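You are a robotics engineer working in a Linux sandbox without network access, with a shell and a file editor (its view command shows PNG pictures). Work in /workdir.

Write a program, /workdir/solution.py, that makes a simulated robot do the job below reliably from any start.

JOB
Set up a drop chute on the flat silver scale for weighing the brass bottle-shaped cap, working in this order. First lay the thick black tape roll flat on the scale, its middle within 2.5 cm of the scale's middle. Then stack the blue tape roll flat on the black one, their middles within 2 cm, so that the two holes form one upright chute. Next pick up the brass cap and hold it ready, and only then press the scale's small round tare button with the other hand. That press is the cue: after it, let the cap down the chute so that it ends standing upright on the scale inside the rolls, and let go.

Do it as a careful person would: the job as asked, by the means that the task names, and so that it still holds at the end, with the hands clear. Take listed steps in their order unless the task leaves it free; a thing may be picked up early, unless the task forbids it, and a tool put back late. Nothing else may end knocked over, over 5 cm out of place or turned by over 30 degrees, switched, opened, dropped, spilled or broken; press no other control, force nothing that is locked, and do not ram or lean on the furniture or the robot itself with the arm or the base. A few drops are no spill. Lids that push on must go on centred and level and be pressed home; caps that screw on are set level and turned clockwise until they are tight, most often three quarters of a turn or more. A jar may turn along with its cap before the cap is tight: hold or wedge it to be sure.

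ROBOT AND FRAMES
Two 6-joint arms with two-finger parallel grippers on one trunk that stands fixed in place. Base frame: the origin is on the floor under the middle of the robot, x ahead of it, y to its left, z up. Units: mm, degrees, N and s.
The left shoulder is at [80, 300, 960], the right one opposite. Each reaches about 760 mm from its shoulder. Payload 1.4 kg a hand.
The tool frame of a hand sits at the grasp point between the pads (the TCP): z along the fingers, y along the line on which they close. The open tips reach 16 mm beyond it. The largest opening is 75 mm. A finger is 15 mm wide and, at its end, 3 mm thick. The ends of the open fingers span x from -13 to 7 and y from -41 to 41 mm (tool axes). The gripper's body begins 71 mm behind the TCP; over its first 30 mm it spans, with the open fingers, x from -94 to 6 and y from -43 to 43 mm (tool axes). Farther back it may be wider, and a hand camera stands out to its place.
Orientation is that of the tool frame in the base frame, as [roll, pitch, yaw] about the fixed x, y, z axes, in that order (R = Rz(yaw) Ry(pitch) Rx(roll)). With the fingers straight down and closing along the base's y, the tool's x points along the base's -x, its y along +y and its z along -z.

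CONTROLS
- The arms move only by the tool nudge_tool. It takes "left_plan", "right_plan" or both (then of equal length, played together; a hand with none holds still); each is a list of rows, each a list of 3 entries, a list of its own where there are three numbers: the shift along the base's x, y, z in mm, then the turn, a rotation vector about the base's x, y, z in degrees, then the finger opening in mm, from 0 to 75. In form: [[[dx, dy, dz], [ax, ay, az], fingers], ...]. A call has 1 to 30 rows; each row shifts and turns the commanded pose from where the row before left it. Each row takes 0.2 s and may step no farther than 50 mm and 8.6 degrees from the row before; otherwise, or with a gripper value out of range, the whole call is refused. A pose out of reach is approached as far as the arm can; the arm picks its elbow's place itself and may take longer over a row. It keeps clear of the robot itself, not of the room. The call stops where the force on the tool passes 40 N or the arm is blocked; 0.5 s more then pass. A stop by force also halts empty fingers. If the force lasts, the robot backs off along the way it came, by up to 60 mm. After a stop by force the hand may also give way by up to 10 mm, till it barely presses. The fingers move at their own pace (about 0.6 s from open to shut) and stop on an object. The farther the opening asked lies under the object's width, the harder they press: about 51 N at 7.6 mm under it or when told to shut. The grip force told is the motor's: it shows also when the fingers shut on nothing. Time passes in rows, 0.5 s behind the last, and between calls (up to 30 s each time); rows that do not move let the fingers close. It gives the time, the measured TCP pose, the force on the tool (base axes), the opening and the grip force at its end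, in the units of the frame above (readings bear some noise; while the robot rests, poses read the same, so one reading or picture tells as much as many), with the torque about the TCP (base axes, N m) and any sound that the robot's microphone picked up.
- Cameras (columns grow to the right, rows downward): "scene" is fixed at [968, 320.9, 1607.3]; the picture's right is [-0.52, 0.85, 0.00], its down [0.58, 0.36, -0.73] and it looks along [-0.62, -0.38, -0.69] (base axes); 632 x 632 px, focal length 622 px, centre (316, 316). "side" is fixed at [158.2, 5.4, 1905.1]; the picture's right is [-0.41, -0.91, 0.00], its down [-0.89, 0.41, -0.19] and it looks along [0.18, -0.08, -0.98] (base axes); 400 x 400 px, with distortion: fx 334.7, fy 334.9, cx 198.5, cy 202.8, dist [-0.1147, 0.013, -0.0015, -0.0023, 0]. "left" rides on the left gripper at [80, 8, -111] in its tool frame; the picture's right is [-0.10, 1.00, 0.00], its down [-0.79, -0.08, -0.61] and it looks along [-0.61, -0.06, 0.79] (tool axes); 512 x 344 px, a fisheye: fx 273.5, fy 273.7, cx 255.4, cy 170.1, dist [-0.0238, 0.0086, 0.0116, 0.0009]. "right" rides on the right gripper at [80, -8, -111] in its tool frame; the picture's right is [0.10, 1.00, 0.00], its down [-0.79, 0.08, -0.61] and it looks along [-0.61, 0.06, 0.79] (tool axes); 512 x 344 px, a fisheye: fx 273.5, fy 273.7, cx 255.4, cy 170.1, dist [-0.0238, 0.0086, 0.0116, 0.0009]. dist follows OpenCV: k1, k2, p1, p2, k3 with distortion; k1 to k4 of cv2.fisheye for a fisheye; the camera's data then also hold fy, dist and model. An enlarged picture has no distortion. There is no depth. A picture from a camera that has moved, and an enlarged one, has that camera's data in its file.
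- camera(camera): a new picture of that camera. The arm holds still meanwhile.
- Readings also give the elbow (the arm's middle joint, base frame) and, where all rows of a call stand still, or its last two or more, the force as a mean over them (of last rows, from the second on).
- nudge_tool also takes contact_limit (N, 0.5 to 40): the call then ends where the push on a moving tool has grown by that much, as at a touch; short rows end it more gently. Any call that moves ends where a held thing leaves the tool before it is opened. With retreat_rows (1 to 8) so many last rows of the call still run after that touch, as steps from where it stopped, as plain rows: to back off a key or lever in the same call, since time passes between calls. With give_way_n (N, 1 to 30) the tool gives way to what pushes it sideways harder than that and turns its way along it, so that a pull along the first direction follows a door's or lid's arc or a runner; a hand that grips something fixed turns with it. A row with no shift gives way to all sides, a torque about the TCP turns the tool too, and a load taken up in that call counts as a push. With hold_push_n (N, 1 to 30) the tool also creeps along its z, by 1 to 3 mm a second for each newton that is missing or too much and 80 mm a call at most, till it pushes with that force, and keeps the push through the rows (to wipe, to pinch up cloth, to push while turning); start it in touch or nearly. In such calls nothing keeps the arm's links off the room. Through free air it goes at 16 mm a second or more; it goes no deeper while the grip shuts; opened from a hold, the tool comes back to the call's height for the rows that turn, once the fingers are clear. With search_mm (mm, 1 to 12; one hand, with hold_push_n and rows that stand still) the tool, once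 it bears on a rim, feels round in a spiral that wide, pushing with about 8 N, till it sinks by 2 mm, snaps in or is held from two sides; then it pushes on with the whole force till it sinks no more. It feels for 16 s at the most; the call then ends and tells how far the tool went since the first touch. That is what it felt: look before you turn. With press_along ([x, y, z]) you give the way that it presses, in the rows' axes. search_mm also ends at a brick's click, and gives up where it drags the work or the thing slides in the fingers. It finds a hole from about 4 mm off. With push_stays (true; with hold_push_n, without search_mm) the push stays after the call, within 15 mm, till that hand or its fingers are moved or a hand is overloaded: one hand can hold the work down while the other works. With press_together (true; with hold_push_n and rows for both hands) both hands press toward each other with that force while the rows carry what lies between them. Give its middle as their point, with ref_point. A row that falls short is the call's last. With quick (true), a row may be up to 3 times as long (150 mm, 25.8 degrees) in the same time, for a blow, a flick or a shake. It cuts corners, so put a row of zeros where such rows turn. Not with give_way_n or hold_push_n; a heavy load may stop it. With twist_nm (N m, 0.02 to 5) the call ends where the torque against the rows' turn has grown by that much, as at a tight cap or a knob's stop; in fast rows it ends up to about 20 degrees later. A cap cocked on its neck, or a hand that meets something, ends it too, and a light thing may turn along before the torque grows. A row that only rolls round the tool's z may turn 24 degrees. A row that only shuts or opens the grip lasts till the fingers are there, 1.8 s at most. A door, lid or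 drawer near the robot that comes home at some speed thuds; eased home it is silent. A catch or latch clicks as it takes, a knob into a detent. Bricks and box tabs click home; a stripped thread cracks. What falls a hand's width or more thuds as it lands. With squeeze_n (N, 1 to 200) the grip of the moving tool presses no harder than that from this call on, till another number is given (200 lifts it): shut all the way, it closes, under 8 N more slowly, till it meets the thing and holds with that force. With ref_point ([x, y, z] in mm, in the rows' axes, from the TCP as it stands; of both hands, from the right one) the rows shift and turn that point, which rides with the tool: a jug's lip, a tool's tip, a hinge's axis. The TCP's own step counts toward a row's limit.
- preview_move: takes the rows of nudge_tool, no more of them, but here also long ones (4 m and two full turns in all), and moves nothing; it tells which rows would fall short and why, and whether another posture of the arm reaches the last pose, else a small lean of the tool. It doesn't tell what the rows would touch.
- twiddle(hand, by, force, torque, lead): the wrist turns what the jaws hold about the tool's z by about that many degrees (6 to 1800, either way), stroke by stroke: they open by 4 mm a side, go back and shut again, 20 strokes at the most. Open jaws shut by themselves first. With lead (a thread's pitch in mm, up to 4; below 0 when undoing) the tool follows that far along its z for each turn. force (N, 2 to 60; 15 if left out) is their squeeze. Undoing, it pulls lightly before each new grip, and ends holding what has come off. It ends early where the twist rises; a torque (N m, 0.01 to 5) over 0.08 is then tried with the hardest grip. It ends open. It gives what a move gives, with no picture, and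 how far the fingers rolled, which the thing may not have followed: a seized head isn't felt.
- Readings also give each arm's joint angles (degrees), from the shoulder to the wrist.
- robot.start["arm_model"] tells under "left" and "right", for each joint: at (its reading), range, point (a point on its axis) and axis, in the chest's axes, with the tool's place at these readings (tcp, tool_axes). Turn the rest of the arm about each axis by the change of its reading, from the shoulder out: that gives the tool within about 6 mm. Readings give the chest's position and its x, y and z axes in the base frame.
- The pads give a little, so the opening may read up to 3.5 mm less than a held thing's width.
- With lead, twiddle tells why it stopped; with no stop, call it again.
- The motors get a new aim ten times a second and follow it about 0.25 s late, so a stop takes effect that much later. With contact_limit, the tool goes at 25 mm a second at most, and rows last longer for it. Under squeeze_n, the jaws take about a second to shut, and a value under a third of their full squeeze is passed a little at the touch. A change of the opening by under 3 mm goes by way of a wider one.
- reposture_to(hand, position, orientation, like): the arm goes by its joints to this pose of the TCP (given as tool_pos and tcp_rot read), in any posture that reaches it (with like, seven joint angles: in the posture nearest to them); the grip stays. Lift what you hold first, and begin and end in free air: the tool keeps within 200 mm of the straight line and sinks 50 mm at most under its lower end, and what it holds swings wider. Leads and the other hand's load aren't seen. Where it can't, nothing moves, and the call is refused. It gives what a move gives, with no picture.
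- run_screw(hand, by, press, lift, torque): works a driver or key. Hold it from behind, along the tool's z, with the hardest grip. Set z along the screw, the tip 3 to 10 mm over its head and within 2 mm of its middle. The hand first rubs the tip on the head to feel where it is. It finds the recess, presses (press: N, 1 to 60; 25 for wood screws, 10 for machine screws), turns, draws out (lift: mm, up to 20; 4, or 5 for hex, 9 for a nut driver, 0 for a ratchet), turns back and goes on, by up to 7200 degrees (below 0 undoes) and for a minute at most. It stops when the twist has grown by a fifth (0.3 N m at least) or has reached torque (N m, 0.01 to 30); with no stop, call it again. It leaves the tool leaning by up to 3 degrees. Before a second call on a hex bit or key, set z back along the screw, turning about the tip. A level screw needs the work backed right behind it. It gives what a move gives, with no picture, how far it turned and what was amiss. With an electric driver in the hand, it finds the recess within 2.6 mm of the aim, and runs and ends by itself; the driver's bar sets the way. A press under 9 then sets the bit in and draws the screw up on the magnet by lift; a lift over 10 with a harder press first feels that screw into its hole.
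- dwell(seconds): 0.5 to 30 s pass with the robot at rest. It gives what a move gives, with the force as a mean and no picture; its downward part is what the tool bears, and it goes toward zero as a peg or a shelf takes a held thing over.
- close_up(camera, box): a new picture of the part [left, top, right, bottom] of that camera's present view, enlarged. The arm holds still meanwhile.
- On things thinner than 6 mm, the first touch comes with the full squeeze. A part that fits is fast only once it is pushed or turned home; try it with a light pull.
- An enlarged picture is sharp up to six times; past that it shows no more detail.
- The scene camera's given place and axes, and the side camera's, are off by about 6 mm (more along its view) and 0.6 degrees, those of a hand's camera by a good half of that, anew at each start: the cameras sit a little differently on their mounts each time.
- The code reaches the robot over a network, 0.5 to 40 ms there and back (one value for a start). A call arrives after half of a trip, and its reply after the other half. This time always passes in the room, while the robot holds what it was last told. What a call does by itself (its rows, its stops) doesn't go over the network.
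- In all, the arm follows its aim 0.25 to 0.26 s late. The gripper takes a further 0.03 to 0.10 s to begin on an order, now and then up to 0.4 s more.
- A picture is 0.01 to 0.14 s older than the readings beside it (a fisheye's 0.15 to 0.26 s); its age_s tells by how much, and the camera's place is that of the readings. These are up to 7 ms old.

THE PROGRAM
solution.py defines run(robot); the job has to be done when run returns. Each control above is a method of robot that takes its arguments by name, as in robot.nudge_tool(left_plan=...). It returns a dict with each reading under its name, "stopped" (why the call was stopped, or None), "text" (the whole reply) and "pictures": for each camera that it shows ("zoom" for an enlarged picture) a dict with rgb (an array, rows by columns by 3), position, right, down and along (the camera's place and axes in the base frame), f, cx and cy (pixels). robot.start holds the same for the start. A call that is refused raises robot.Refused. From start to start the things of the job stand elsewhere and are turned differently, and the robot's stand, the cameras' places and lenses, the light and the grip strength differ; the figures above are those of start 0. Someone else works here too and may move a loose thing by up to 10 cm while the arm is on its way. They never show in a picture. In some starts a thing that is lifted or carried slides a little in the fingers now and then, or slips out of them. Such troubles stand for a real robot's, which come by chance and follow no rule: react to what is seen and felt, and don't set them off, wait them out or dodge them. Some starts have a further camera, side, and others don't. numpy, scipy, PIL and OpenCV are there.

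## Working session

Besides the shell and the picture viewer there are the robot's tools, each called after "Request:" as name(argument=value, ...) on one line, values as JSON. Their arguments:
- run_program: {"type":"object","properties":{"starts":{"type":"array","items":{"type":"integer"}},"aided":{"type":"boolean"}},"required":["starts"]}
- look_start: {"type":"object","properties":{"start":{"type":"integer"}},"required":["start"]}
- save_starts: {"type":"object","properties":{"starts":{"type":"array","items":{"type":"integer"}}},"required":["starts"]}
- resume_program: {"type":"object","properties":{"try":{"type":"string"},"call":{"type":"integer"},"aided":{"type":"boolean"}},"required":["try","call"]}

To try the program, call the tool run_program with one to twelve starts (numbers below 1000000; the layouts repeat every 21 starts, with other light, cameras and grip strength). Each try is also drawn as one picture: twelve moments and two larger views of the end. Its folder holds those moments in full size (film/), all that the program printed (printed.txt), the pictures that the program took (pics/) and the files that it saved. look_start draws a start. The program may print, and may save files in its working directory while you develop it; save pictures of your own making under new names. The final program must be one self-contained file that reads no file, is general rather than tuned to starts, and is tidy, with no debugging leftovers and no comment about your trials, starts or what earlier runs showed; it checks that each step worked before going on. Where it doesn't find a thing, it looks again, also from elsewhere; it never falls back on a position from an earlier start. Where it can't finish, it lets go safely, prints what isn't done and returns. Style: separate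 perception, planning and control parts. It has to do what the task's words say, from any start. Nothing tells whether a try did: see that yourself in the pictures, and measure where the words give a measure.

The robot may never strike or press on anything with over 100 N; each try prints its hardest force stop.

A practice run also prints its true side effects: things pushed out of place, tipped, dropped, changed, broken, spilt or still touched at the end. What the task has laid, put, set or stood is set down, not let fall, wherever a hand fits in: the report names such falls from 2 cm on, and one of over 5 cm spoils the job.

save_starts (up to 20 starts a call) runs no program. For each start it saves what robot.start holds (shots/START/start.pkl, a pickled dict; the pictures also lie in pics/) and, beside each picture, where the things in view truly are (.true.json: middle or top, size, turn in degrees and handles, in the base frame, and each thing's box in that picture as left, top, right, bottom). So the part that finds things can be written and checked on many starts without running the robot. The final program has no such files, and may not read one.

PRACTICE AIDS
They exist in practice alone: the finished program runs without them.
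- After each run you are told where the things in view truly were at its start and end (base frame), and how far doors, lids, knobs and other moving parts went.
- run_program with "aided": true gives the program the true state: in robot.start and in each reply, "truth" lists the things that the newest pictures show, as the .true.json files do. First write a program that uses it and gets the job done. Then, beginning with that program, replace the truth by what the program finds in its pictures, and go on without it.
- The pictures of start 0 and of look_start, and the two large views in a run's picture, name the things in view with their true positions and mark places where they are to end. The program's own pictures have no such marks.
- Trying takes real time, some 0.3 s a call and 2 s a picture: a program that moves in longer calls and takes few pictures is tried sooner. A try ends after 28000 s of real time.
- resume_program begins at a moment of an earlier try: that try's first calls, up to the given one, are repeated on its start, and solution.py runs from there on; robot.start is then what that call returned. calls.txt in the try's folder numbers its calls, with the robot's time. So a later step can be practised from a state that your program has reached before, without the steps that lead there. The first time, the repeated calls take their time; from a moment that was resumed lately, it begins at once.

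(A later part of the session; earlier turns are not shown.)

```bash
cd /workdir; cat src/d_planning.py src/e_control.py
```

```text
# =============================================================================
# Planning
# =============================================================================

class Setback(Exception):
    """A step has not worked.  The job goes on from a fresh look."""


class Grips:
    """The ways to take a thing or to touch a spot: tool poses in its frame, all facing along +x.

    The hand comes straight down by rise, with the fingers at the given opening.
    """

    def __init__(self, poses, opening, rise, widths=None):
        self.poses, self.opening, self.rise, self.widths = poses, opening, rise, widths


def with_tip_at(tip, tilt):
    R = attitude(0, tilt)
    return Pose(np.asarray(tip) - R @ Hand.TIP, R)


def wall_pinches(roll):
    """One finger inside a roll and one outside, as deep as the pads fit against the curved wall."""
    poses = []
    for tilt, side in itertools.product(range(20, 71, 5), (1, -1)):
        slope, ahead = np.tan(np.radians(tilt)), 11 * np.cos(np.radians(tilt))
        depth = min(roll.height - 7, (34 - ahead) / slope, 30)
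        tip = [(depth * slope - ahead) / 2, side * (roll.HOLE + roll.radius - 2) / 2, roll.height - depth]
        poses.append(with_tip_at(tip, tilt))
    return Grips(poses, 46, 50, (14, 27))


def neck_pinches():
    """The cap by its neck: nothing lower stays above the chute's rim."""
    return Grips([with_tip_at([1 + (tilt - 40) / 6, 0, 66.5], tilt) for tilt in range(30, 81, 5)], 40, 45, (9, 24))


def fingertip_touches():
    """The shut fingers with their lowest point on the spot."""
    poses, corners = [], np.array([Hand.TIP, Hand.TIP - [11, 0, 0]])
    for tilt, roll in itertools.product(range(20, 71, 5), (0, 40, -40, 80, -80)):
        R = attitude(0, tilt) @ turn([0, 0, roll])
        share = np.clip(0.5 - 1.2 * R[2, 0], 0, 1)
        poses.append(Pose(-R @ (share * corners[0] + (1 - share) * corners[1]), R))
    return Grips(poses, 0, 40)


GRIPS = {BLACK_ROLL: wall_pinches(BLACK_ROLL), BLUE_ROLL: wall_pinches(BLUE_ROLL), CAP: neck_pinches()}
TOUCHES = fingertip_touches()


def facing(pose):
    """The azimuth towards which a hand at this pose faces."""
    return bearing(pose.R[:, 1]) - 90


def axis_frame(pose):
    """The frame of a round thing, without the turn about its own axis."""
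    return Pose(pose.p, turn(unit(np.cross(UP, pose.R[:, 2])) * pose.lean))


def free_spots(world, shape, homes):
    """Places of the bench with good room for a thing, on the lines between places where things have stood."""
    others = world.things(but=[shape])
    spots = {tuple(np.round(a + share * (b - a)))
             for a, b in itertools.combinations(homes, 2) for share in (0, 0.2, 0.4, 0.6, 0.8, 1)}
    return [spot for spot in np.array(sorted(spots))
            if all(other.distance(shape.hull + spot).min() > 20 for other in others)]


class Planner:
    """Chooses poses and paths for one hand, among the things and the other arm.

    The other hand is where it is now, or at other_at.  A jitter above 0 varies the choices.
    """
    BESIDE_BUTTONS = 370.0      # the bench is free this far to the sides of its start buttons

    def __init__(self, world, side, other_at=None):
        self.world, self.side, self.chain, self.other_at = world, side, world.chains[side], other_at
        self.jitter, self.dice = 0.0, np.random.default_rng(0)

    def other_arm(self):
        parts = self.world.outline_parts(OTHER[self.side], self.other_at)
        links = [np.linspace(part[:8], part[8:], 8).reshape(-1, 3) for part in parts[Hand.PARTS + 2:]]
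        return cKDTree(np.vstack(parts[:Hand.PARTS + 2] + links))

    def free_span(self):
        """The least and greatest y between which no other equipment stands."""
        ys = [thing.pose.p[1] + sign * (self.BESIDE_BUTTONS if thing.shape in FIXTURES else 110)
              for thing in self.world.things() for sign in (1, -1)]
        return min(ys + [-430]), max(ys + [430])

    def rooms(self, tools, q, opening, but=(), load=None):
        """Free room (mm) at each pose, between each part of the hand and each obstacle.

        Near the fingertips, whose place is known best, less room counts as enough.
        """
        p, R = np.array([tool.p for tool in tools]), np.array([tool.R for tool in tools])
        fingers = Hand(opening).finger_points()
        clouds = [(fingers, np.interp(fingers[:, 2], [-50, -10], [0, 8])),
                  (np.vstack([Hand.BODY, Hand.WRIST, Hand.CAMERA]), 0.0)]
        if load is not None:
            clouds.append((load, 0.0))
        things, (right, left), rooms, coarse = self.world.things(but), self.free_span(), [], []
        for cloud, allowance in clouds:
            points = cloud @ R.transpose(0, 2, 1) + p[:, None]
            rooms += [(thing.distance(points) + allowance).min(1) for thing in things]
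            rooms.append((points[..., 2] - BENCH_Z + allowance).min(1))
            rooms.append(np.minimum(left - points[..., 1], points[..., 1] - right).min(1))
            coarse.append(points[:, ::5])
        joints = self.chain.forward(q)[2]
        forearm = np.linspace(joints[:, 2], joints[:, 4], 6, axis=1)
        other = self.other_arm()
        rooms.append(other.query(np.concatenate(coarse, 1), distance_upper_bound=150)[0].min(1) - 40)
        rooms.append(other.query(forearm, distance_upper_bound=200)[0].min(1) - 70)
        return np.transpose(rooms)

    def costs(self, tools, opening, rise, but=()):
        """How tight each pose and the one rise above it are, for the joints and for room."""
        costs = self.jitter * self.dice.random(len(tools))
        for lift in (0.0, rise):
            alive = np.flatnonzero(np.isfinite(costs))
            if len(alive):
                q, reached = self.world.postures_for(self.side, [tools[k].moved(lift * UP) for k in alive])
                slack = np.where(reached, self.chain.slack(q), -1)
                costs[alive] += np.where(slack > 2, np.exp(-slack / 4) + 0.02 * ((q[:, 4] - 90) / 45) ** 2, np.inf)
        alive = np.flatnonzero(np.isfinite(costs))
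        for lift in (0.0, rise / 3) if len(alive) else ():
            lifted = [tools[k].moved(lift * UP) for k in alive]
            rooms = self.rooms(lifted, self.world.postures_for(self.side, lifted)[0], opening, but)
            costs[alive] += np.where(rooms.min(1) > 4, np.exp(-np.maximum(rooms, 0) / 6).sum(1), np.inf)
        return costs

    def is_free(self, tool, opening, but=()):
        """Whether the hand still fits at a pose that was chosen earlier."""
        return self.rooms([tool], self.world.postures_for(self.side, [tool])[0], opening, but).min() > 0

    def options(self, frame, poses, opening, rise, but=()):
        """For each of these poses in a frame: the cost and the tool pose at its best azimuth."""
        azimuths = bearing(frame.p - self.chain.shoulder) + np.arange(-70, 71, 7)
        tools = [frame @ Pose([0, 0, 0], turn(azimuth * UP)) @ pose for pose in poses for azimuth in azimuths]
        costs = self.costs(tools, opening, rise, but).reshape(len(poses), -1)
        return costs.min(1), [tools[k * len(azimuths) + best] for k, best in enumerate(costs.argmin(1))]

    def pick(self, shape, pose, spot, rise):
        """The cost and tool pose of the best grip on a thing at a pose that also serves to set it on a spot."""
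        grips = GRIPS[shape]
        costs, tools = self.options(axis_frame(pose), grips.poses, grips.opening, grips.rise, [shape])
        costs += self.options(Pose(spot), grips.poses, grips.opening, rise, [shape])[0]
        costs += [0.05 * ((180 - grip.lean - 35) / 30) ** 2 for grip in grips.poses]
        return costs.min(), tools[costs.argmin()]

    def pick_lying_cap(self):
        """The cost and tool pose of the best pinch across the neck of the cap as it lies."""
        cap = self.world.pose(CAP)
        neck, axis = cap.to_world(CAP.NECK_MIDDLE), cap.R[:, 2]
        attitudes = [turn(roll * axis) @ attitude(bearing(sign * axis), tilt)
                     for sign in (1, -1) for tilt in range(-40, 57, 4) for roll in range(-40, 41, 8)]
        tools = [Pose(neck - R @ Hand.PINCH, R) for R in attitudes]
        costs = self.costs(tools, GRIPS[CAP].opening, 60, [CAP])
        costs += [0.2 * (1 + R[:, 2] @ axis) + 2 * R[2, 1] ** 2 for R in attitudes]
        return costs.min(), tools[costs.argmin()]

    def dangle(self):
        """A pose near the present one from which a loosely held cap hangs as it is best set down."""
        here = self.world.tool(self.side).p
        inward = heading(bearing(self.chain.shoulder - here))
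        poses = [Pose(here + way * inward, attitude(bearing(-inward), 45)) for way in range(0, 200, 20)]
        costs = self.costs([pose.moved(-70 * UP) for pose in poses], CAP.NECK * 2, 70, [CAP])
        return poses[(costs + 0.05 * np.arange(len(poses))).argmin()]

    def grip(self, azimuth=0.0, lean=0.0):
        """The hand's pose, facing azimuth, when its load stands on the origin and leans forward by lean."""
        shape = self.world.load(self.side)
        grip = self.world.pose(shape).inverse() @ self.world.tool(self.side)
        stand = Pose(shape.radius * abs(np.sin(np.radians(lean))) * UP,
                     turn(azimuth * UP) @ turn([0, lean, 0]) @ turn(-facing(grip) * UP))
        return stand @ grip

    def place(self, spot, rise, most_lean):
        """The cost of the best way to stand the load on a spot, with the azimuth and lean for its grip."""
        shape, leans = self.world.load(self.side), np.arange(-most_lean, most_lean + 1, 6)
        costs, tools = self.options(Pose(spot), [self.grip(0, lean) for lean in leans],
                                    GRIPS[shape].opening, rise, [shape])
        costs += np.abs(leans) / 6
        return costs.min(), facing(tools[costs.argmin()]), leans[costs.argmin()]

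    def waits(self, point):
        """Poses at which the hand holds its load low beside a point and well clear, the handiest first."""
        shape = self.world.load(self.side)
        here, grip = self.world.thing(shape), self.grip()
        spots = [point + 40 * UP + reach * heading(angle)
                 for reach in (120, 160, 200, 260, 330) for angle in range(0, 360, 20)]
        spots.sort(key=lambda spot: np.linalg.norm(spot - here.pose.p) + 2 * np.linalg.norm(spot - point))
        tools = [Pose(spot, turn(bearing(spot - self.chain.shoulder) * UP)) @ grip for spot in spots]
        q, reached = self.world.postures_for(self.side, tools)
        rooms = self.rooms(tools, q, self.world.opening(self.side), [shape], grip.to_local(shape.hull))
        good = reached & (self.chain.slack(q) > 4) & (rooms.min(1) > 25) & (rooms[:, -2:].min(1) > 45)
        front = min(thing.pose.p[0] for thing in self.world.things())
        return [tool for tool, spot, fits in zip(tools, spots, good) if fits and spot[0] > front - 10]

    def touch(self, point, but=()):
        """The cost and tool pose of the best way to put the fingertips on a point."""
        costs, tools = self.options(Pose(point), TOUCHES.poses, TOUCHES.opening, TOUCHES.rise, but)
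        costs += [0.05 * ((180 - pose.lean - 35) / 30) ** 2 + 0.15 * abs(pose.R[2, 1]) for pose in TOUCHES.poses]
        return costs.min(), tools[costs.argmin()]

    def swing(self, start, goal):
        """Close-set poses from start to goal, going round the shoulder as the arm does."""
        pivot = Pose(self.chain.shoulder)
        start, goal = pivot.inverse() @ start, pivot.inverse() @ goal
        angle = bearing(goal.p) - bearing(start.p)
        rest = start.offset_to(Pose([0, 0, 0], turn(-angle * UP)) @ goal)
        count = int(max(np.linalg.norm(goal.p - start.p) / 10, abs(angle), np.linalg.norm(rest[3:]) / 2)) + 1
        return [pivot @ Pose([0, 0, 0], turn(s * angle * UP)) @ start.moved(s * rest[:3], s * rest[3:])
                for s in np.linspace(0, 1, count + 1)]

    def route(self, goal):
        """The lowest path from here to goal that leaves good room, else the roomiest; None if all are tight."""
        start, shape = self.world.tool(self.side), self.world.load(self.side)
        load = start.to_local(self.world.thing(shape).hull) if shape else None
        best = (6.0, None)
        for rise, draw_in in itertools.product((None, 0, 25, 50, 80, 120, 170), (0, 60)):
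            stops = [start, goal]
            if rise is not None:
                level = max(start.p[2], goal.p[2]) + rise
                stops[1:1] = [end.moved((level - end.p[2]) * UP
                                        + draw_in * heading(bearing(self.chain.shoulder - end.p))) for end in stops]
            path = [pose for a, b in zip(stops, stops[1:]) for pose in self.swing(a, b)]
            q, reached = self.world.postures_for(self.side, path)
            slack = self.chain.slack(q)
            if reached.all() and slack.min() > min(slack[0], slack[-1], 2) - 1:
                rooms = self.rooms(path, q, self.world.opening(self.side), [shape], load)
                way = [np.linalg.norm([pose.p - end.p for pose in path], axis=1)[:, None] for end in (start, goal)]
                wanted = np.minimum(np.minimum(rooms[0] + 0.2 * way[0], rooms[-1] + 0.2 * way[1]), 25) - 2
                merit = 20 + (rooms - wanted).min()
                if merit >= 20:
                    return path
                if merit > best[0]:
                    best = (merit, path)
        return best[1]


# =============================================================================
# Control
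# =============================================================================

STILL = np.zeros(6)
LIGHT_SQUEEZE, FULL_SQUEEZE = 6, 200


class Arm:
    """Moves one hand to true poses, and passes every reading on to the world."""
    MM_PER_DEGREE = 5.0

    def __init__(self, robot, world, side):
        self.robot, self.world, self.side = robot, world, side
        self.planner = Planner(world, side)
        self.opening, self.sounds = 75.0, ""

    @property
    def tool(self):
        return self.world.tool(self.side)

    def send(self, steps, **limits):
        """Run steps of six numbers each; a stop or a lost load is a setback."""
        rows = [[step[:3], step[3:], self.opening] for step in np.array(steps).tolist()]
        for first in range(0, len(rows), 30):
            reply = self.robot.nudge_tool(**{f"{self.side}_plan": rows[first:first + 30]}, **limits)
            self.world.note(reply)
            self.sounds += str(reply.get("heard") or "")
            for side in SIDES:
                load = self.world.load(side)
                if load and self.world.opening(side) < GRIPS[load].widths[0] - 4:
                    self.world.forget(load)
                    raise Setback(f"the {load.name} has slipped out of the fingers")
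            if reply["stopped"]:
                raise Setback(f"the {self.side} hand was {reply['stopped']}")

    def follow(self, path, stride):
        """Go along a path of true poses, easing into and out of it, and come to rest."""
        q = self.world.postures_for(self.side, path)[0]
        poses = [Pose(*pose) for pose in zip(*self.planner.chain.forward(q)[:2])]
        legs = np.array([a.offset_to(b) for a, b in zip(poses, poses[1:])])
        turns = np.maximum(np.linalg.norm(legs[:, 3:], axis=1), np.abs(np.diff(q, axis=0)).max(1))
        ends = np.cumsum(np.maximum(np.linalg.norm(legs[:, :3], axis=1), self.MM_PER_DEGREE * turns) + 1e-6)
        for count in itertools.count(1):
            paces = np.minimum(np.minimum(np.arange(1, count + 1), np.arange(count, 0, -1)), 4) * stride / 4
            if paces.sum() >= ends[-1]:
                break
        stops = [poses[0]]
        for mark in np.interp(np.cumsum(paces) * ends[-1] / paces.sum(), np.r_[0, ends], np.arange(len(poses))):
            k = min(int(mark), len(legs) - 1)
            stops.append(poses[k].moved(*((mark - k) * legs[k]).reshape(2, 3)))
        self.send([a.offset_to(b) for a, b in zip(stops, stops[1:])] + [STILL] * 3)

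    def move(self, goal, stride=16.0):
        """Go a short, direct way."""
        self.follow(self.planner.swing(self.tool, goal), stride)

    def descend(self, goal, tolerance):
        """Come down to a pose by halves, and never back up: a reversal makes the soft joints jump."""
        for _ in range(9):
            miss = self.tool.offset_to(goal)
            height = -miss[2]
            if max(np.linalg.norm(miss[:2]), height, np.linalg.norm(miss[3:])) < tolerance:
                return
            self.move(goal.moved(min(height, max(height / 2 - 3, 0)) * UP))

    def travel(self, goal):
        """Go to a pose by a free way."""
        path = self.planner.route(goal)
        if path is None:
            raise Setback(f"there is no free way for the {self.side} hand")
        self.follow(path, 24 if self.world.load(self.side) else 33)
        self.rise(goal.p[2])

    def rise(self, height):
        """Go straight up, as far as the arm reaches."""
        for _ in range(2):
            path = self.planner.swing(self.tool, Pose([*self.tool.p[:2], height], self.tool.R))
            q, reached = self.world.postures_for(self.side, path)
            slack = self.planner.chain.slack(q)
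            count = np.cumprod(reached & (slack > min(slack[0], 2) - 1)).sum()
            if count > 1 and self.tool.p[2] < height - 9:
                self.follow(path[:count], 20)

    def push_down(self, point, newtons):
        """Press a point of the hand or its load straight down; give the share of the way that it went."""
        step = newtons * self.planner.chain.yielding(self.world.posture(self.side), point)
        before = self.tool.p[2]
        count = int(np.linalg.norm(step[:3]) / 8) + 1
        self.send([step / count] * count + [STILL] * 2)
        return (self.tool.p[2] - before) / step[2]

    def set_fingers(self, opening, **limits):
        if opening != self.opening or limits:
            self.opening = float(opening)
            self.send([STILL] * 3, **limits)


class Eyes:
    """Takes pictures, and finds the things in them."""

    def __init__(self, robot, world):
        self.robot, self.world = robot, world
        self.fixed = [camera for camera in FIXED_CAMERAS if camera in robot.start["pictures"]]
        self.lenses = {camera: View(robot.start["pictures"][camera]) for camera in self.fixed}

    def picture(self, camera):
        """A new picture; for a hand's, the arms must have stopped creeping."""
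        for _ in range(4 if camera in SIDES else 0):
            if self.world.note(self.robot.dwell(seconds=0.5)) < 2.0:
                break
        return self.robot.camera(camera=camera)["pictures"][camera]

    def pictures(self, *hands):
        return {camera: self.picture(camera) for camera in (*self.fixed, *hands)}

    def close_up(self, camera, view, point, radius):
        """An enlarged picture of what lies within radius of a point of a view."""
        half = np.clip(radius * view.pixels_per_mm(point), view.size.max() / 12, view.size.min() / 2)
        middle = np.clip(view.project(point), half, view.size - half)
        box = np.r_[np.ceil(middle - half), np.floor(middle + half)]
        return self.robot.close_up(camera=camera, box=[int(side) for side in box])["pictures"]["zoom"]

    def look(self, camera):
        return self.world.observe(camera, self.picture(camera))

    def close_ups(self, thing):
        """An enlarged picture of a thing's place from each fixed camera."""
        return {camera: self.close_up(camera, lens.at(self.world.camera(camera, lens.told)),
                                      thing.middle, thing.shape.size + 40) for camera, lens in self.lenses.items()}

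    def sees_closely(self, shape):
        pictures = self.close_ups(self.world.thing(shape))
        return any([self.world.observe(camera, picture).get(shape) for camera, picture in pictures.items()])

    def stances(self, shape, fallen):
        """How a thing may rest, as far as its outline tells: as it should, and as after a fall."""
        turns = {Scale: range(0, 180, 6), StartButton: range(0, 90, 15)}.get(type(shape), [0])
        levels = [BENCH_Z] + [thing.top[2] for thing in self.world.things()
                              if thing.shape is BLACK_ROLL and shape is BLUE_ROLL]
        yield [Thing(shape, Pose(level * UP, turn(angle * UP))) for angle in turns for level in levels]
        if fallen and shape is CAP:
            yield [Thing(CAP, Pose((BENCH_Z + CAP.radius) * UP - 39 * heading(angle), turn(90 * heading(angle + 90))))
                   for angle in np.arange(0.0, 360, 15)]
        elif fallen and isinstance(shape, Roll):
            yield [Thing(shape, Pose((BENCH_Z + lean) * UP, turn(lean * heading(angle))))
                   for lean in (15, 30) for angle in np.arange(0.0, 360, 45)]

    def find(self, shape, pictures, fallen=False, near=None):
        """Search pictures for a thing, and check the place on which they agree best in an enlarged one."""
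        views = {camera: self.world.view(camera, picture) for camera, picture in pictures.items()}
        others = self.world.things()
        for camera, view in views.items():
            likely = [self.world.rested(thing, view.pose.p) for stances in self.stances(shape, fallen)
                      for thing in search(view, stances, others, near)]
            ratings = {thing: agreement(views.values(), thing, others) for thing in likely}
            likely = sorted((thing for thing in likely if ratings[thing] > 0), key=ratings.get, reverse=True)
            while likely:
                here = [thing for thing in likely if np.linalg.norm(thing.middle - likely[0].middle) < 30]
                likely = [thing for thing in likely if thing not in here]
                zoom = self.world.view(camera, self.close_up(camera, view, here[0].middle, shape.size + 30))
                totals = {thing: ratings[thing] + 2 * agreement([zoom], thing, others) for thing in here}
                best = max(here, key=totals.get)
                if totals[best] > 0.5:
                    self.world.put(best, spread(12, 3, 4, 4) if best.pose.lean else spread(12, 0.3, 0.1, 4))
                    self.world.sight(camera, zoom, shape)
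                    return True
        return False



    def find_cap_in(self, roll, pictures):
        """Too little shows of a cap inside a roll for a search: try each way in which it can rest there."""
        views = {camera: self.world.view(camera, picture)
                 for camera, picture in {**pictures, **self.close_ups(roll)}.items()}
        caps = [Thing(CAP, Pose(roll.pose.p + way * heading(angle) + CAP.radius * np.sin(np.radians(lean)) * UP,
                                turn(lean * heading(angle + 90))))
                for lean, way, step in [(0, 0, 360), (0, 13, 60), (44, -22, 20), (56, -24, 20)]
                for angle in np.arange(0.0, 360, step)]
        ratings = {cap: agreement(views.values(), cap, self.world.things()) for cap in caps}
        best = max(caps, key=ratings.get)
        if ratings[best] > 0.2:
            self.world.put(best, spread(5, 2, 6, 6) if best.pose.lean else spread(6, 0.3, 0.1, 0.1))
            for camera, view in views.items():
                self.world.sight(camera, view, CAP)
```

```bash
cd /workdir; cat src/f_job.py
```

```text
# =============================================================================
# The job
# =============================================================================

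class Workcell:
    """The robot at its bench: keeps track of the things, and picks them up and sets them down."""
    # Where a hand looks from, and waits: x, y (mirrored for the right hand), z, azimuth and tilt.
    OUTLOOKS = [(290, 360, 1085, -12, 30), (330, 170, 1090, -25, 25), (330, 340, 1100, 20, 35),
                (470, 250, 1100, -15, 42), (230, 330, 1080, -40, 12)]

    def __init__(self, robot):
        self.robot, self.world = robot, World(robot.start)
        self.eyes = Eyes(robot, self.world)
        self.arms = {side: Arm(robot, self.world, side) for side in SIDES}
        self.homes = []

    # ---- knowing how things stand

    def lost(self):
        return [shape for shape in LOOSE if not self.world.knows(shape)]

    def rests_on(self, shape, base, tolerance):
        if not (self.world.knows(shape) and self.world.knows(base)) or self.world.holders[shape]:
            return False
        pose, top = self.world.pose(shape), self.world.thing(base).top
        return pose.lean < 5 and abs(pose.p[2] - top[2]) < 6 and np.linalg.norm((pose.p - top)[:2]) < tolerance

    def is_covered(self, shape):
        return shape is BLACK_ROLL and self.rests_on(BLUE_ROLL, shape, 45)

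    def hunt(self, shapes, pictures, fallen=False):
        """Search pictures all over for those of the things whose place is not known."""
        for shape in shapes:
            if not self.world.knows(shape):
                self.eyes.find(shape, pictures, fallen)

    def find_again(self, shape, pictures):
        """Search for a thing around where it was last seen."""
        self.world.forget(shape)
        self.eyes.find(shape, pictures, True, self.world.last_seen[shape])
        if not self.world.knows(shape) and shape is CAP and self.world.knows(BLACK_ROLL):
            self.eyes.find_cap_in(self.world.thing(BLACK_ROLL), pictures)
        return self.world.knows(shape)

    def check(self, side, *needed):
        """Look whether all lies where it is thought to, and search for what doesn't."""
        scene, hand = self.eyes.look("scene"), self.eyes.look(side) if side else {}
        for shape in [shape for shape in LOOSE if self.world.knows(shape) and not self.is_covered(shape)]:
            thing, supports = self.world.thing(shape), (scene.get(shape), hand.get(shape))
            missed_at_hand = hand.get(shape) == 0 and shape in needed
            if self.world.holders[shape]:
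                if hand.get(shape) == 0 and self.world.holders[shape] == side:
                    self.world.sight_swung(side, self.eyes.picture(side))
            elif missed_at_hand or (0 in supports and not any(supports)):
                seen = self.eyes.sees_closely(shape)
                if missed_at_hand or not seen:
                    found = self.find_again(shape, self.eyes.pictures(*filter(None, [side])))
                    if not found and (seen or shape not in needed):
                        self.world.put(thing, spread(3, 0.5, 0.3, 1))
        for shape in needed:
            if not self.world.knows(shape):
                raise Setback(f"the {shape.name} is not to be seen")

    def first_look(self):
        """Find the things, raise the hands, and learn the arms' errors from a look with each."""
        pictures = self.robot.start["pictures"]
        self.hunt(FIXTURES + LOOSE, {camera: pictures[camera] for camera in self.eyes.fixed})
        for camera in self.eyes.fixed:
            self.world.observe(camera, pictures[camera])
        for side in SIDES:
            self.world.sight_fingers(side, pictures[side])
        for side, arm in self.arms.items():
            arm.rise(BENCH_Z + 125)
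            self.park(arm)
            picture = self.eyes.picture(side)
            self.world.sight_fingers(side, picture)
            self.world.observe(side, picture)
        if not all(map(self.world.knows, FIXTURES)):
            self.hunt(FIXTURES, self.eyes.pictures(*SIDES))

    def survey(self):
        """With empty hands: make sure of every thing's place, from further outlooks if need be."""
        for outlook in self.OUTLOOKS:
            for arm in self.arms.values():
                self.park(arm, outlook)
            with contextlib.suppress(Setback):
                self.check(None, *LOOSE)
            if self.lost():
                pictures = self.eyes.pictures(*SIDES)
                for shape in self.lost():
                    if shape in self.world.last_seen:
                        self.find_again(shape, pictures)
                self.hunt(LOOSE, pictures)
                self.hunt(LOOSE, pictures, fallen=True)
            if not self.lost():
                break
        for arm in self.arms.values():
            self.park(arm)
        self.homes = self.homes or [np.r_[thing.pose.p[:2], BENCH_Z] for thing in self.world.things(but=FIXTURES)]

    # ---- picking up

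    def outlook(self, side, outlook=OUTLOOKS[0]):
        x, y, z, azimuth, tilt = outlook
        return Pose([x, SIDES[side] * y, z], attitude(SIDES[side] * azimuth, tilt))

    def park(self, arm, outlook=OUTLOOKS[0]):
        goal = self.outlook(arm.side, outlook)
        if np.linalg.norm(arm.tool.p - goal.p) > 30:
            arm.travel(goal)

    def best_pick(self, shape, pose, spot, rise, burdens=None):
        """The cost, arm and tool pose of the best grip to bring a thing to a spot; burdens add to a hand's cost."""
        plans = []
        for side, arm in self.arms.items():
            cost, tool = arm.planner.pick(shape, pose, spot, rise)
            plans.append((cost + (burdens[side] if burdens else 0), arm, tool))
        return min(plans, key=lambda plan: plan[0])

    def take_hold(self, arm, shape, tool, squeeze=FULL_SQUEEZE):
        """Bring the open fingers to a grip on a thing, by sight, and shut them."""
        grips, planned = GRIPS[shape], self.world.pose(shape)
        seat = planned.to_local(tool.p) * UP

        def goal(height):
            pose = self.world.pose(shape)
            shift = pose.to_world(seat) - planned.to_world(seat)
            if np.linalg.norm(shift) > 15 or np.linalg.norm(pose.R[:, 2] - planned.R[:, 2]) > 0.15:
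                raise Setback(f"the {shape.name} has moved")
            if not arm.planner.is_free(tool.moved(shift), grips.opening, [shape]):
                raise Setback(f"something is in the way to the {shape.name}")
            return tool.moved(shift + height * UP)

        arm.set_fingers(grips.opening)
        arm.travel(goal(grips.rise + 10))
        for _ in range(3):
            self.check(arm.side, shape)
            arm.descend(goal(grips.rise - 20), 3.0)
            self.check(arm.side, shape)
            arm.descend(goal(0), 2.0)
            self.eyes.look(arm.side)
            arm.descend(goal(0), 2.0)
            if np.linalg.norm(arm.tool.p - goal(0).p) < 3.5:
                break
            arm.rise(goal(grips.rise).p[2])
        else:
            raise Setback(f"the fingers do not come to rest at the {shape.name}")
        arm.set_fingers(0, squeeze_n=squeeze)
        if not grips.widths[0] < self.world.opening(arm.side) < grips.widths[1]:
            arm.set_fingers(grips.opening)
            raise Setback(f"the fingers have missed the {shape.name}")
        self.world.take(shape, arm.side)

    def pick_up(self, arm, shape, tool):
        self.take_hold(arm, shape, tool)
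        arm.rise(arm.tool.p[2] + 35)
        self.check(arm.side)

    def fetch(self, shape, spot, rise, burdens=None):
        """Pick a thing up for a spot, if need be by way of another place of the bench; give the arm."""
        def plan(pose):
            return self.best_pick(shape, pose, spot, rise, burdens)

        cost, arm, tool = plan(self.world.pose(shape))
        if not np.isfinite(cost):
            self.shift(shape, lambda via: plan(Pose(via))[0])
            cost, arm, tool = plan(self.world.pose(shape))
        if not np.isfinite(cost):
            raise Setback(f"no grip reaches the {shape.name}")
        self.pick_up(arm, shape, tool)
        return arm

    # ---- setting down

    def set_down(self, arm, spot, rise, *bases, most_lean=18):
        """Stand the load on spot(), coming down by rise, and draw the hand back."""
        shape = self.world.load(arm.side)

        def above(height):
            return Pose(spot() + height * UP) @ arm.planner.grip(azimuth, lean)

        for _ in range(4):
            cost, azimuth, lean = arm.planner.place(spot(), rise, most_lean)
            if not np.isfinite(cost):
                raise Setback(f"there is no room to set the {shape.name} down as it is held")
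            aimed = above(rise + 6)
            arm.travel(aimed)
            self.check(arm.side, *bases)
            change = aimed.offset_to(above(rise + 6))
            if (np.linalg.norm(change[:3]) < 15 and np.linalg.norm(change[3:]) < 6
                    and arm.planner.is_free(above(0), GRIPS[shape].opening, [shape])):
                break
        else:
            raise Setback(f"the {shape.name} or its place keeps moving")
        arm.descend(above(rise), 4.0)
        arm.descend(above(12), 3.0)
        self.eyes.look(arm.side)
        arm.descend(above(5), 3.0)
        arm.move(above(-1), 8)
        if not self.touch_down(arm, spot()[2]):
            raise Setback(f"the {shape.name} has not come to rest")
        self.let_go(arm, spot()[2])
        self.check(arm.side, shape)
        self.park(arm)

    def touch_down(self, arm, level):
        """Feel downward until the load rests on a level; tell whether it does."""
        shape = self.world.load(arm.side)
        return any(arm.push_down(self.world.pose(shape).p, 1.2) < 0.4
                   and self.world.thing(shape).hull[:, 2].min() < level + 5 for _ in range(8))

    def let_go(self, arm, level):
        """Open the fingers on a load that rests on a level, and lift them clear."""
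        shape = self.world.load(arm.side)
        self.world.put(Thing(shape, Pose([*self.world.pose(shape).p[:2], level])), spread(4, 0.3, 0.1, 0.1))
        arm.set_fingers(GRIPS[shape].opening)
        arm.rise(arm.tool.p[2] + 50)

    def put_aside(self, arm):
        """Set the load down on the handiest free place of the bench."""
        shape = self.world.load(arm.side)
        spot = min(free_spots(self.world, shape, self.homes), default=None, key=lambda spot: (
            arm.planner.place(spot, 30, 48)[0] + np.linalg.norm(spot - self.world.pose(shape).p) / 400))
        if spot is None:
            raise Setback(f"there is no free place for the {shape.name}")
        self.set_down(arm, lambda: spot, 30, most_lean=48)

    def leave_load(self, arm):
        """The last resort: lower the load as it is held onto whatever is below, and let go."""
        shape = self.world.load(arm.side)
        arm.descend(arm.tool.moved(-self.world.height_above_ground(shape) * UP), 4.0)
        level = self.world.thing(shape).hull[:, 2].min()
        self.touch_down(arm, level)
        self.let_go(arm, level)
        self.world.forget(shape)

    def clear_hands(self):
        """Get both hands empty and up, the empty one first."""
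        for arm in sorted(self.arms.values(), key=lambda arm: self.world.load(arm.side) is not None):
            if self.world.load(arm.side):
                arm.rise(arm.tool.p[2] + 20)
                self.check(arm.side)
                self.put_aside(arm)
            else:
                arm.rise(BENCH_Z + 140)
                self.park(arm)
                arm.set_fingers(max(arm.opening, 40))

    # ---- putting right

    def shift(self, shape, onward=lambda spot: 0):
        """Move a thing to the free place of the bench that is handiest, counting the onward cost from there."""
        plans = [(*self.best_pick(shape, self.world.pose(shape), spot, 30), spot)
                 for spot in free_spots(self.world, shape, self.homes)]
        plans = [(cost + onward(spot), arm, tool, spot) for cost, arm, tool, spot in plans if np.isfinite(cost)]
        cost, arm, tool, spot = min(plans, key=lambda plan: plan[0], default=(np.inf, None, None, None))
        if not np.isfinite(cost):
            raise Setback(f"no grip reaches the {shape.name}")
        self.pick_up(arm, shape, tool)
        self.set_down(arm, lambda: spot, 30)

    def stand_cap_up(self):
        """Lift the fallen cap by a light pinch on its neck, so that it swings upright, and set it down.

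        Where a roll bars the way to it, that is moved first.
        """
        plans = [(*arm.planner.pick_lying_cap(), arm) for arm in self.arms.values()]
        cost, tool, arm = min(plans, key=lambda plan: plan[0])
        if not np.isfinite(cost):
            for roll in (BLUE_ROLL, BLACK_ROLL):
                if np.linalg.norm((self.world.pose(roll).p - self.world.thing(CAP).top)[:2]) < 170:
                    self.shift(roll)
                    return
            raise Setback("no grip reaches the fallen cap")
        self.take_hold(arm, CAP, tool, LIGHT_SQUEEZE)
        arm.rise(arm.tool.p[2] + 85)
        self.world.regrip(Thing(CAP, Pose(arm.tool.to_world(Hand.PINCH) - CAP.NECK_MIDDLE)))
        arm.travel(arm.planner.dangle())
        arm.set_fingers(0, squeeze_n=FULL_SQUEEZE)
        self.world.regrip(Thing(CAP, Pose(arm.tool.to_world(Hand.PINCH) - CAP.NECK_MIDDLE)))
        self.world.sight_swung(arm.side, self.eyes.picture(arm.side))
        self.put_aside(arm)


class Job(Workcell):
    """Looks how things stand, does the first step that is still open, and so on until none is left."""
    MOST_ROUNDS, MOST_REPEATS = 30, 4
    OVER_CHUTE = BLACK_ROLL.height + BLUE_ROLL.height + 16

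    def __init__(self, robot):
        super().__init__(robot)
        self.weighed = False

    def chute_floor(self):
        middle = (self.world.pose(BLACK_ROLL).p + self.world.pose(BLUE_ROLL).p) / 2
        return np.r_[middle[:2], self.world.thing(SCALE).top[2]]

    def button(self):
        return self.world.pose(SCALE).to_world(SCALE.BUTTON)

    def cap_is_in(self):
        return (self.rests_on(CAP, SCALE, 60)
                and np.linalg.norm(self.world.pose(CAP).p - self.chute_floor()) < Roll.HOLE - 12)

    def in_the_way(self, roll, base):
        """The shape of a thing that lies on a roll or on the place where the roll is to go, or None."""
        middle, spot = self.world.thing(roll).middle, self.world.thing(base).top
        for other in self.world.things(but=[*FIXTURES, SCALE, roll, base]):
            for place in [spot, middle] if other.middle[2] > middle[2] else [spot]:
                if np.linalg.norm((other.hull - place)[:, :2], axis=1).min() < roll.radius - 2:
                    return other.shape
        return None

    def stack(self, roll, base):
        def spot():
            return self.world.thing(base).top

        self.weighed = False
        other = self.in_the_way(roll, base)
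        if self.world.pose(CAP).lean > 25:
            self.stand_cap_up()
        elif other:
            self.shift(other)
        else:
            self.set_down(self.fetch(roll, spot(), 30), spot, 30, base)

    def hold_ready(self, holder, presser):
        """Bring the cap near the chute, out of the way to the button; give the tool pose for the press."""
        apart = self.outlook(holder.side)
        cost, tool = Planner(self.world, presser.side, apart).touch(self.button(), [CAP])
        if not np.isfinite(cost):
            raise Setback("the tare button is out of reach")
        for ready in Planner(self.world, holder.side, tool).waits(self.chute_floor())[:8] + [apart]:
            if (holder.planner.route(ready)
                    and Planner(self.world, presser.side, ready).route(tool.moved(TOUCHES.rise * UP))):
                holder.travel(ready)
                return tool
        raise Setback("the hands are in each other's way")

    def press_tare(self, holder, presser):
        """Press the tare button with one arm while the other holds the cap ready."""
        def goal(height):
            if np.linalg.norm(self.button() - aimed) > 15:
                raise Setback("the scale has moved")
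            return tool.moved(self.button() - aimed + height * UP)

        presser.set_fingers(0)
        aimed, tool = self.button(), self.hold_ready(holder, presser)
        presser.travel(goal(TOUCHES.rise + 10))
        for _ in range(3):
            self.check(presser.side, SCALE)
            presser.sounds = ""
            for height in (18, 4):
                presser.descend(goal(height), 2.0)
                self.eyes.look(presser.side)
            presser.move(goal(-1.5), 8)
            presser.push_down(self.button(), 7.0)
            presser.push_down(self.button(), -7.0)
            presser.rise(goal(TOUCHES.rise).p[2])
            if "click" in presser.sounds:
                self.park(presser)
                return
        self.world.forget(SCALE)
        raise Setback("the tare button has not clicked")

    def weigh_cap(self):
        self.weighed = False
        if self.world.pose(CAP).lean > 25:
            self.stand_cap_up()
            return
        presses = {side: self.arms[OTHER[side]].planner.touch(self.button(), [CAP])[0] for side in SIDES}
        holder = self.fetch(CAP, self.chute_floor(), self.OVER_CHUTE, presses)
        self.press_tare(holder, self.arms[OTHER[holder.side]])
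        self.set_down(holder, self.chute_floor, self.OVER_CHUTE, BLUE_ROLL)
        self.weighed = True

    def open_steps(self):
        """What is still to do, in order: in words, and as an action."""
        steps = [("laying the black roll on the scale", lambda: self.stack(BLACK_ROLL, SCALE)),
                 ("stacking the blue roll on the black one", lambda: self.stack(BLUE_ROLL, BLACK_ROLL)),
                 ("taring the scale and letting the cap down the chute", self.weigh_cap)]
        if not self.rests_on(BLACK_ROLL, SCALE, 18):
            return steps
        if not self.rests_on(BLUE_ROLL, BLACK_ROLL, 13):
            return steps[1:]
        return [] if self.weighed and self.cap_is_in() else steps[2:]

    def work(self):
        """Go through the open steps.  A setback is followed by a fresh look, and if it recurs, by other choices."""
        setbacks = []
        for _ in range(self.MOST_ROUNDS):
            try:
                if setbacks:
                    self.clear_hands()
                self.survey()
                steps = self.open_steps()
                if not steps or self.lost():
                    return
                steps[0][1]()
            except (Setback, self.robot.Refused) as setback:
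                print(f"Setback: {setback}.")
                repeats = setbacks.count(str(setback))
                setbacks.append(str(setback))
                if repeats >= self.MOST_REPEATS:
                    return
                for arm in self.arms.values():
                    arm.planner.jitter = 0.15 * repeats

    def finish(self):
        """Leave nothing in the hands, and tell what is done and what isn't."""
        for arm in self.arms.values():
            with contextlib.suppress(Setback, self.robot.Refused):
                if self.world.load(arm.side):
                    self.leave_load(arm)
            with contextlib.suppress(Setback, self.robot.Refused):
                arm.rise(BENCH_Z + 140)
                self.park(arm)
        for shape in self.lost():
            print(f"The place of the {shape.name} is not known.")
        undone = [words for words, _ in self.open_steps()]
        print("Not done: " + "; ".join(undone) + "." if undone else
              "Done: the cap stands upright in the chute on the tared scale.")


def run(robot):
    job = Job(robot)
    with contextlib.suppress(Setback, robot.Refused):
        job.first_look()
    job.work()
    job.finish()
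```

```bash
cd /workdir; cat dev/hook.py; cat dev/scen.py; for s in 10 9; do echo "=== $s"; grep -E '^(==|--|!!|Setback|##)' runs/018_start$s/log.txt | cut -c1-160; done
```

```text
# ---- development instrumentation
import pickle as _pickle, time as _time, traceback as _tb
from PIL import Image as _Image
_LOG = []; _N = [0]; _TRUTH = {}; _SNAP = []
_NAMES = {'black roll': 'duct tape', 'blue roll': 'masking tape', 'scale': 'parts scale', 'brass cap': 'brass master cap'}
def _key(k): return 'b%d' % FIXTURES.index(k) if k in FIXTURES else getattr(k, 'name', k)
def _f(v, n=1): return '[' + ' '.join(f'{x:.{n}f}' for x in np.ravel(v)) + ']'
def _log(*a): _LOG.append(f'{_N[0]:3d} ' + ' '.join(str(x) for x in a))
class _Robot:
    def __init__(s, r): s.r = r; s.start = r.start; s.Refused = r.Refused; s.last = r.start; s.truth(r.start)
    def truth(s, reply):
        for t in reply.get('truth') or []: _TRUTH[t['name']] = t
    def __getattr__(s, name):
        def call(**k):
            reply = getattr(s.r, name)(**k); _N[0] += 1; s.truth(reply)
            if name == 'nudge_tool':
                side = 'left' if 'left_plan' in k else 'right'; rows = k[side + '_plan']
                d = np.sum([r[0] for r in rows], 0); moved = np.array(reply[side + '_tool_pos']) - s.last[side + '_tool_pos']
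                extra = {a: b for a, b in reply.items() if not a.startswith(('left_', 'right_', 'chest', 'left joints', 'right joints')) and a not in ('t', 'text', 'truth', 'pictures') and not a.startswith('stopped in') and b}
                _log(f't{reply["t"]:.0f}', side[0], len(rows), 'cmd', _f(d), 'lag', _f(moved - d), 'F', _f(reply[side + '_wrist_force'], 0), 'w', rows[0][2], reply[side + '_width'], {a: b for a, b in k.items() if 'plan' not in a} or '', extra or '')
                s.last = reply
            return reply
        return call
def _draw(view, things, z, flip):
    rgb = view.rgb.copy(); rgb[view.hidden > 0, 1] += .06
    im = cv2.resize((np.clip(rgb, 0, 1) ** .8 * 255).astype(np.uint8), None, fx=z, fy=z, interpolation=cv2.INTER_CUBIC)
    for t in things:
        for p in Edges(view, t, [x for x in things if x is not t]).pixels:
            cv2.circle(im, tuple(int(v) for v in np.round(((p + .5) * z - .5) * 8)), 7, (255, 0, 255), -1, cv2.LINE_AA, 3)
    return np.ascontiguousarray(im[::-1, ::-1]) if flip else im
_observe = World.observe
def _obs(self, camera, picture, *a, **k):
    before = {side: self.tool(side) for side in SIDES}; was = {n: self.thing(n).middle for n in self.origins}
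    _SNAP.append((_N[0], camera, (self.mean.copy(), self.covariance.copy(), {_key(k): v for k, v in self.blocks.items()}, {_key(k): v for k, v in self.holders.items()}), {_key(n): (p.p, p.R) for n, p in self.origins.items()}, {a: b for a, b in self.reading.items() if a not in ('pictures', 'text')}, dict(_TRUTH)))
    r = _observe(self, camera, picture, *a, **k); o = ''
    for n in self.origins:
        if n in r or self.holders[n]:
            o += f' {_key(n)[:3]}:' + (f'{r[n]:.2f}' if n in r else '-')
            t = self.thing(n)
            if n in was and np.linalg.norm(t.middle - was[n]) > 3: o += '>' + _f(t.middle - was[n], 0)
            T = _TRUTH.get(_NAMES.get(n.name))
            if T and (self.holders[n] or np.linalg.norm(t.middle - T['centre']) > 5): o += f'e{_f(t.middle - T["centre"], 0)}lean{t.pose.lean:.0f}/{T["tilt"]}'
    _log('LOOK', camera, '' if picture.get('model') or picture['f'] < 900 and camera == 'scene' else 'zoom', o, 'corr ' + _f(before[camera].offset_to(self.tool(camera))) if camera in SIDES else '')
    _Image.fromarray(_draw(self.view(camera, picture), self.things(), 2, camera in SIDES)).save(f'o{_N[0]:03d}_{camera}.jpg', quality=80)
    return r
World.observe = _obs
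def _wrap(cls, name, show=lambda r: ''):
    inner = getattr(cls, name)
    def outer(self, *a, **k):
        t0 = _time.time(); args = [getattr(x, 'side', getattr(x, 'name', x)) for x in a if isinstance(x, (str, Arm)) or hasattr(x, 'name')]
        if cls is Job: _log('==', name, *args)
        try: r = inner(self, *a, **k)
        except Exception as e:
            _log('!!', name, *args, repr(e)); raise
        if cls is not Job: _log('--', name, getattr(self, 'side', ''), *args, show(r), f'{_time.time() - t0:.1f}s')
        return r
    setattr(cls, name, outer)
def _tool(r): return f'cost {r[0]:.2f} at {_f(r[1].p, 0)} az {bearing(r[1].R[:, 2]):.0f} tilt {180 - r[1].lean:.0f} roll {np.degrees(np.arcsin(r[1].R[2, 1])):.0f}'
for _n in 'first_look take_hold set_down press_tare clear_hands survey stand_cap_up put_aside shift hold_ready find_again leave_load'.split(): _wrap(Job, _n)
_wrap(Planner, 'pick', _tool); _wrap(Planner, 'touch', _tool); _wrap(Planner, 'pick_lying_cap', _tool); _wrap(Planner, 'place', _f); _wrap(Eyes, 'find', str); _wrap(Eyes, 'find_cap_in', str); _wrap(World, 'sight_swung', str)
_run = run
def run(robot):
    t0 = _time.time()
    try: _run(_Robot(robot))
    except Exception: _LOG.append(_tb.format_exc()); print(_tb.format_exc()[-700:])
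    finally:
        open('log.txt', 'w').write('\n'.join(_LOG) + '\n'); _pickle.dump(_SNAP, open('snap.pkl', 'wb'))
        print('calls', _N[0], 'real', round(_time.time() - t0), '')


# ---- development scenario: drop a carried thing
import os as _os, sys as _sys
_dice = np.random.default_rng(int.from_bytes(_os.urandom(4), 'little'))
_DROPS = [_CHOICES[_dice.integers(len(_CHOICES))]]
_send = Arm.send
def _dropping(self, steps, **limits):
    callers = []; f = _sys._getframe(1)
    while f: callers.append(f.f_code.co_name); f = f.f_back
    if _DROPS and getattr(self.world.load(self.side), 'name', 0) == _DROPS[0][0] and all(c in callers for c in _DROPS[0][1]) and len(steps) > 6:
        name, _, lo, hi = _DROPS.pop(0)
        k = max(1, int((len(steps) - 3) * _dice.uniform(lo, hi)))
        rows = [[s[:3], s[3:], 0] for s in np.array(steps).tolist()][:min(k, 25)]
        tail = np.array(steps)[min(k, 25)].tolist()
        self.robot.nudge_tool(**{f"{self.side}_plan": rows + [[tail[:3], tail[3:], GRIPS[self.world.load(self.side)].opening]] + [[[0] * 3, [0] * 3, GRIPS[self.world.load(self.side)].opening]] * 2})
        print('DROP', name, _, k, len(steps)); _log('!! DROP', name, _, k, len(steps))
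        return _send(self, [STILL] * 4)
    return _send(self, steps, **limits)
Arm.send = _dropping
=== 10
=== 9
```

```bash
cd /workdir; ls runs/018_start10 | head -20; for s in 10; do echo "=== $s"; grep -E '^ *[0-9]+ (==|!!)' runs/018_start$s/log.txt | cut -c1-160; done
```

```text
calls.txt
film
film.png
log.txt
o006_scene.jpg
o006_side.jpg
o010_left.jpg
o014_right.jpg
o015_scene.jpg
o018_scene.jpg
o020_right.jpg
o023_scene.jpg
o025_right.jpg
o029_right.jpg
o037_scene.jpg
o047_scene.jpg
o049_right.jpg
o053_scene.jpg
o055_right.jpg
o058_right.jpg
=== 10
  0 == first_look
 14 == survey
 15 == take_hold right black roll
 33 == clear_hands
 36 == survey
 43 == find_again black roll
 44 == take_hold right black roll
 64 == set_down right scale
 65 !! set_down right scale Setback('the black roll has slipped out of the fingers')
 65 == clear_hands
 68 == survey
 75 == find_again black roll
 76 == take_hold left black roll
 94 == clear_hands
 97 == survey
104 == find_again black roll
105 == take_hold left black roll
127 == set_down left scale
145 == clear_hands
145 == survey
146 == take_hold right blue roll
157 == find_again blue roll
158 !! take_hold right blue roll Setback('the blue roll has moved')
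158 == clear_hands
160 == survey
161 == take_hold right blue roll
182 == set_down right black roll
183 !! DROP blue roll ['set_down', 'travel'] 12 21
184 !! set_down right black roll Setback('the blue roll has slipped out of the fingers')
184 == clear_hands
186 == survey
193 == find_again blue roll
194 == take_hold right blue roll
213 == set_down right black roll
230 == clear_hands
230 == survey
231 == take_hold left brass cap
253 == press_tare left right
254 == hold_ready left right
274 == set_down left blue roll
297 == clear_hands
298 == survey
```

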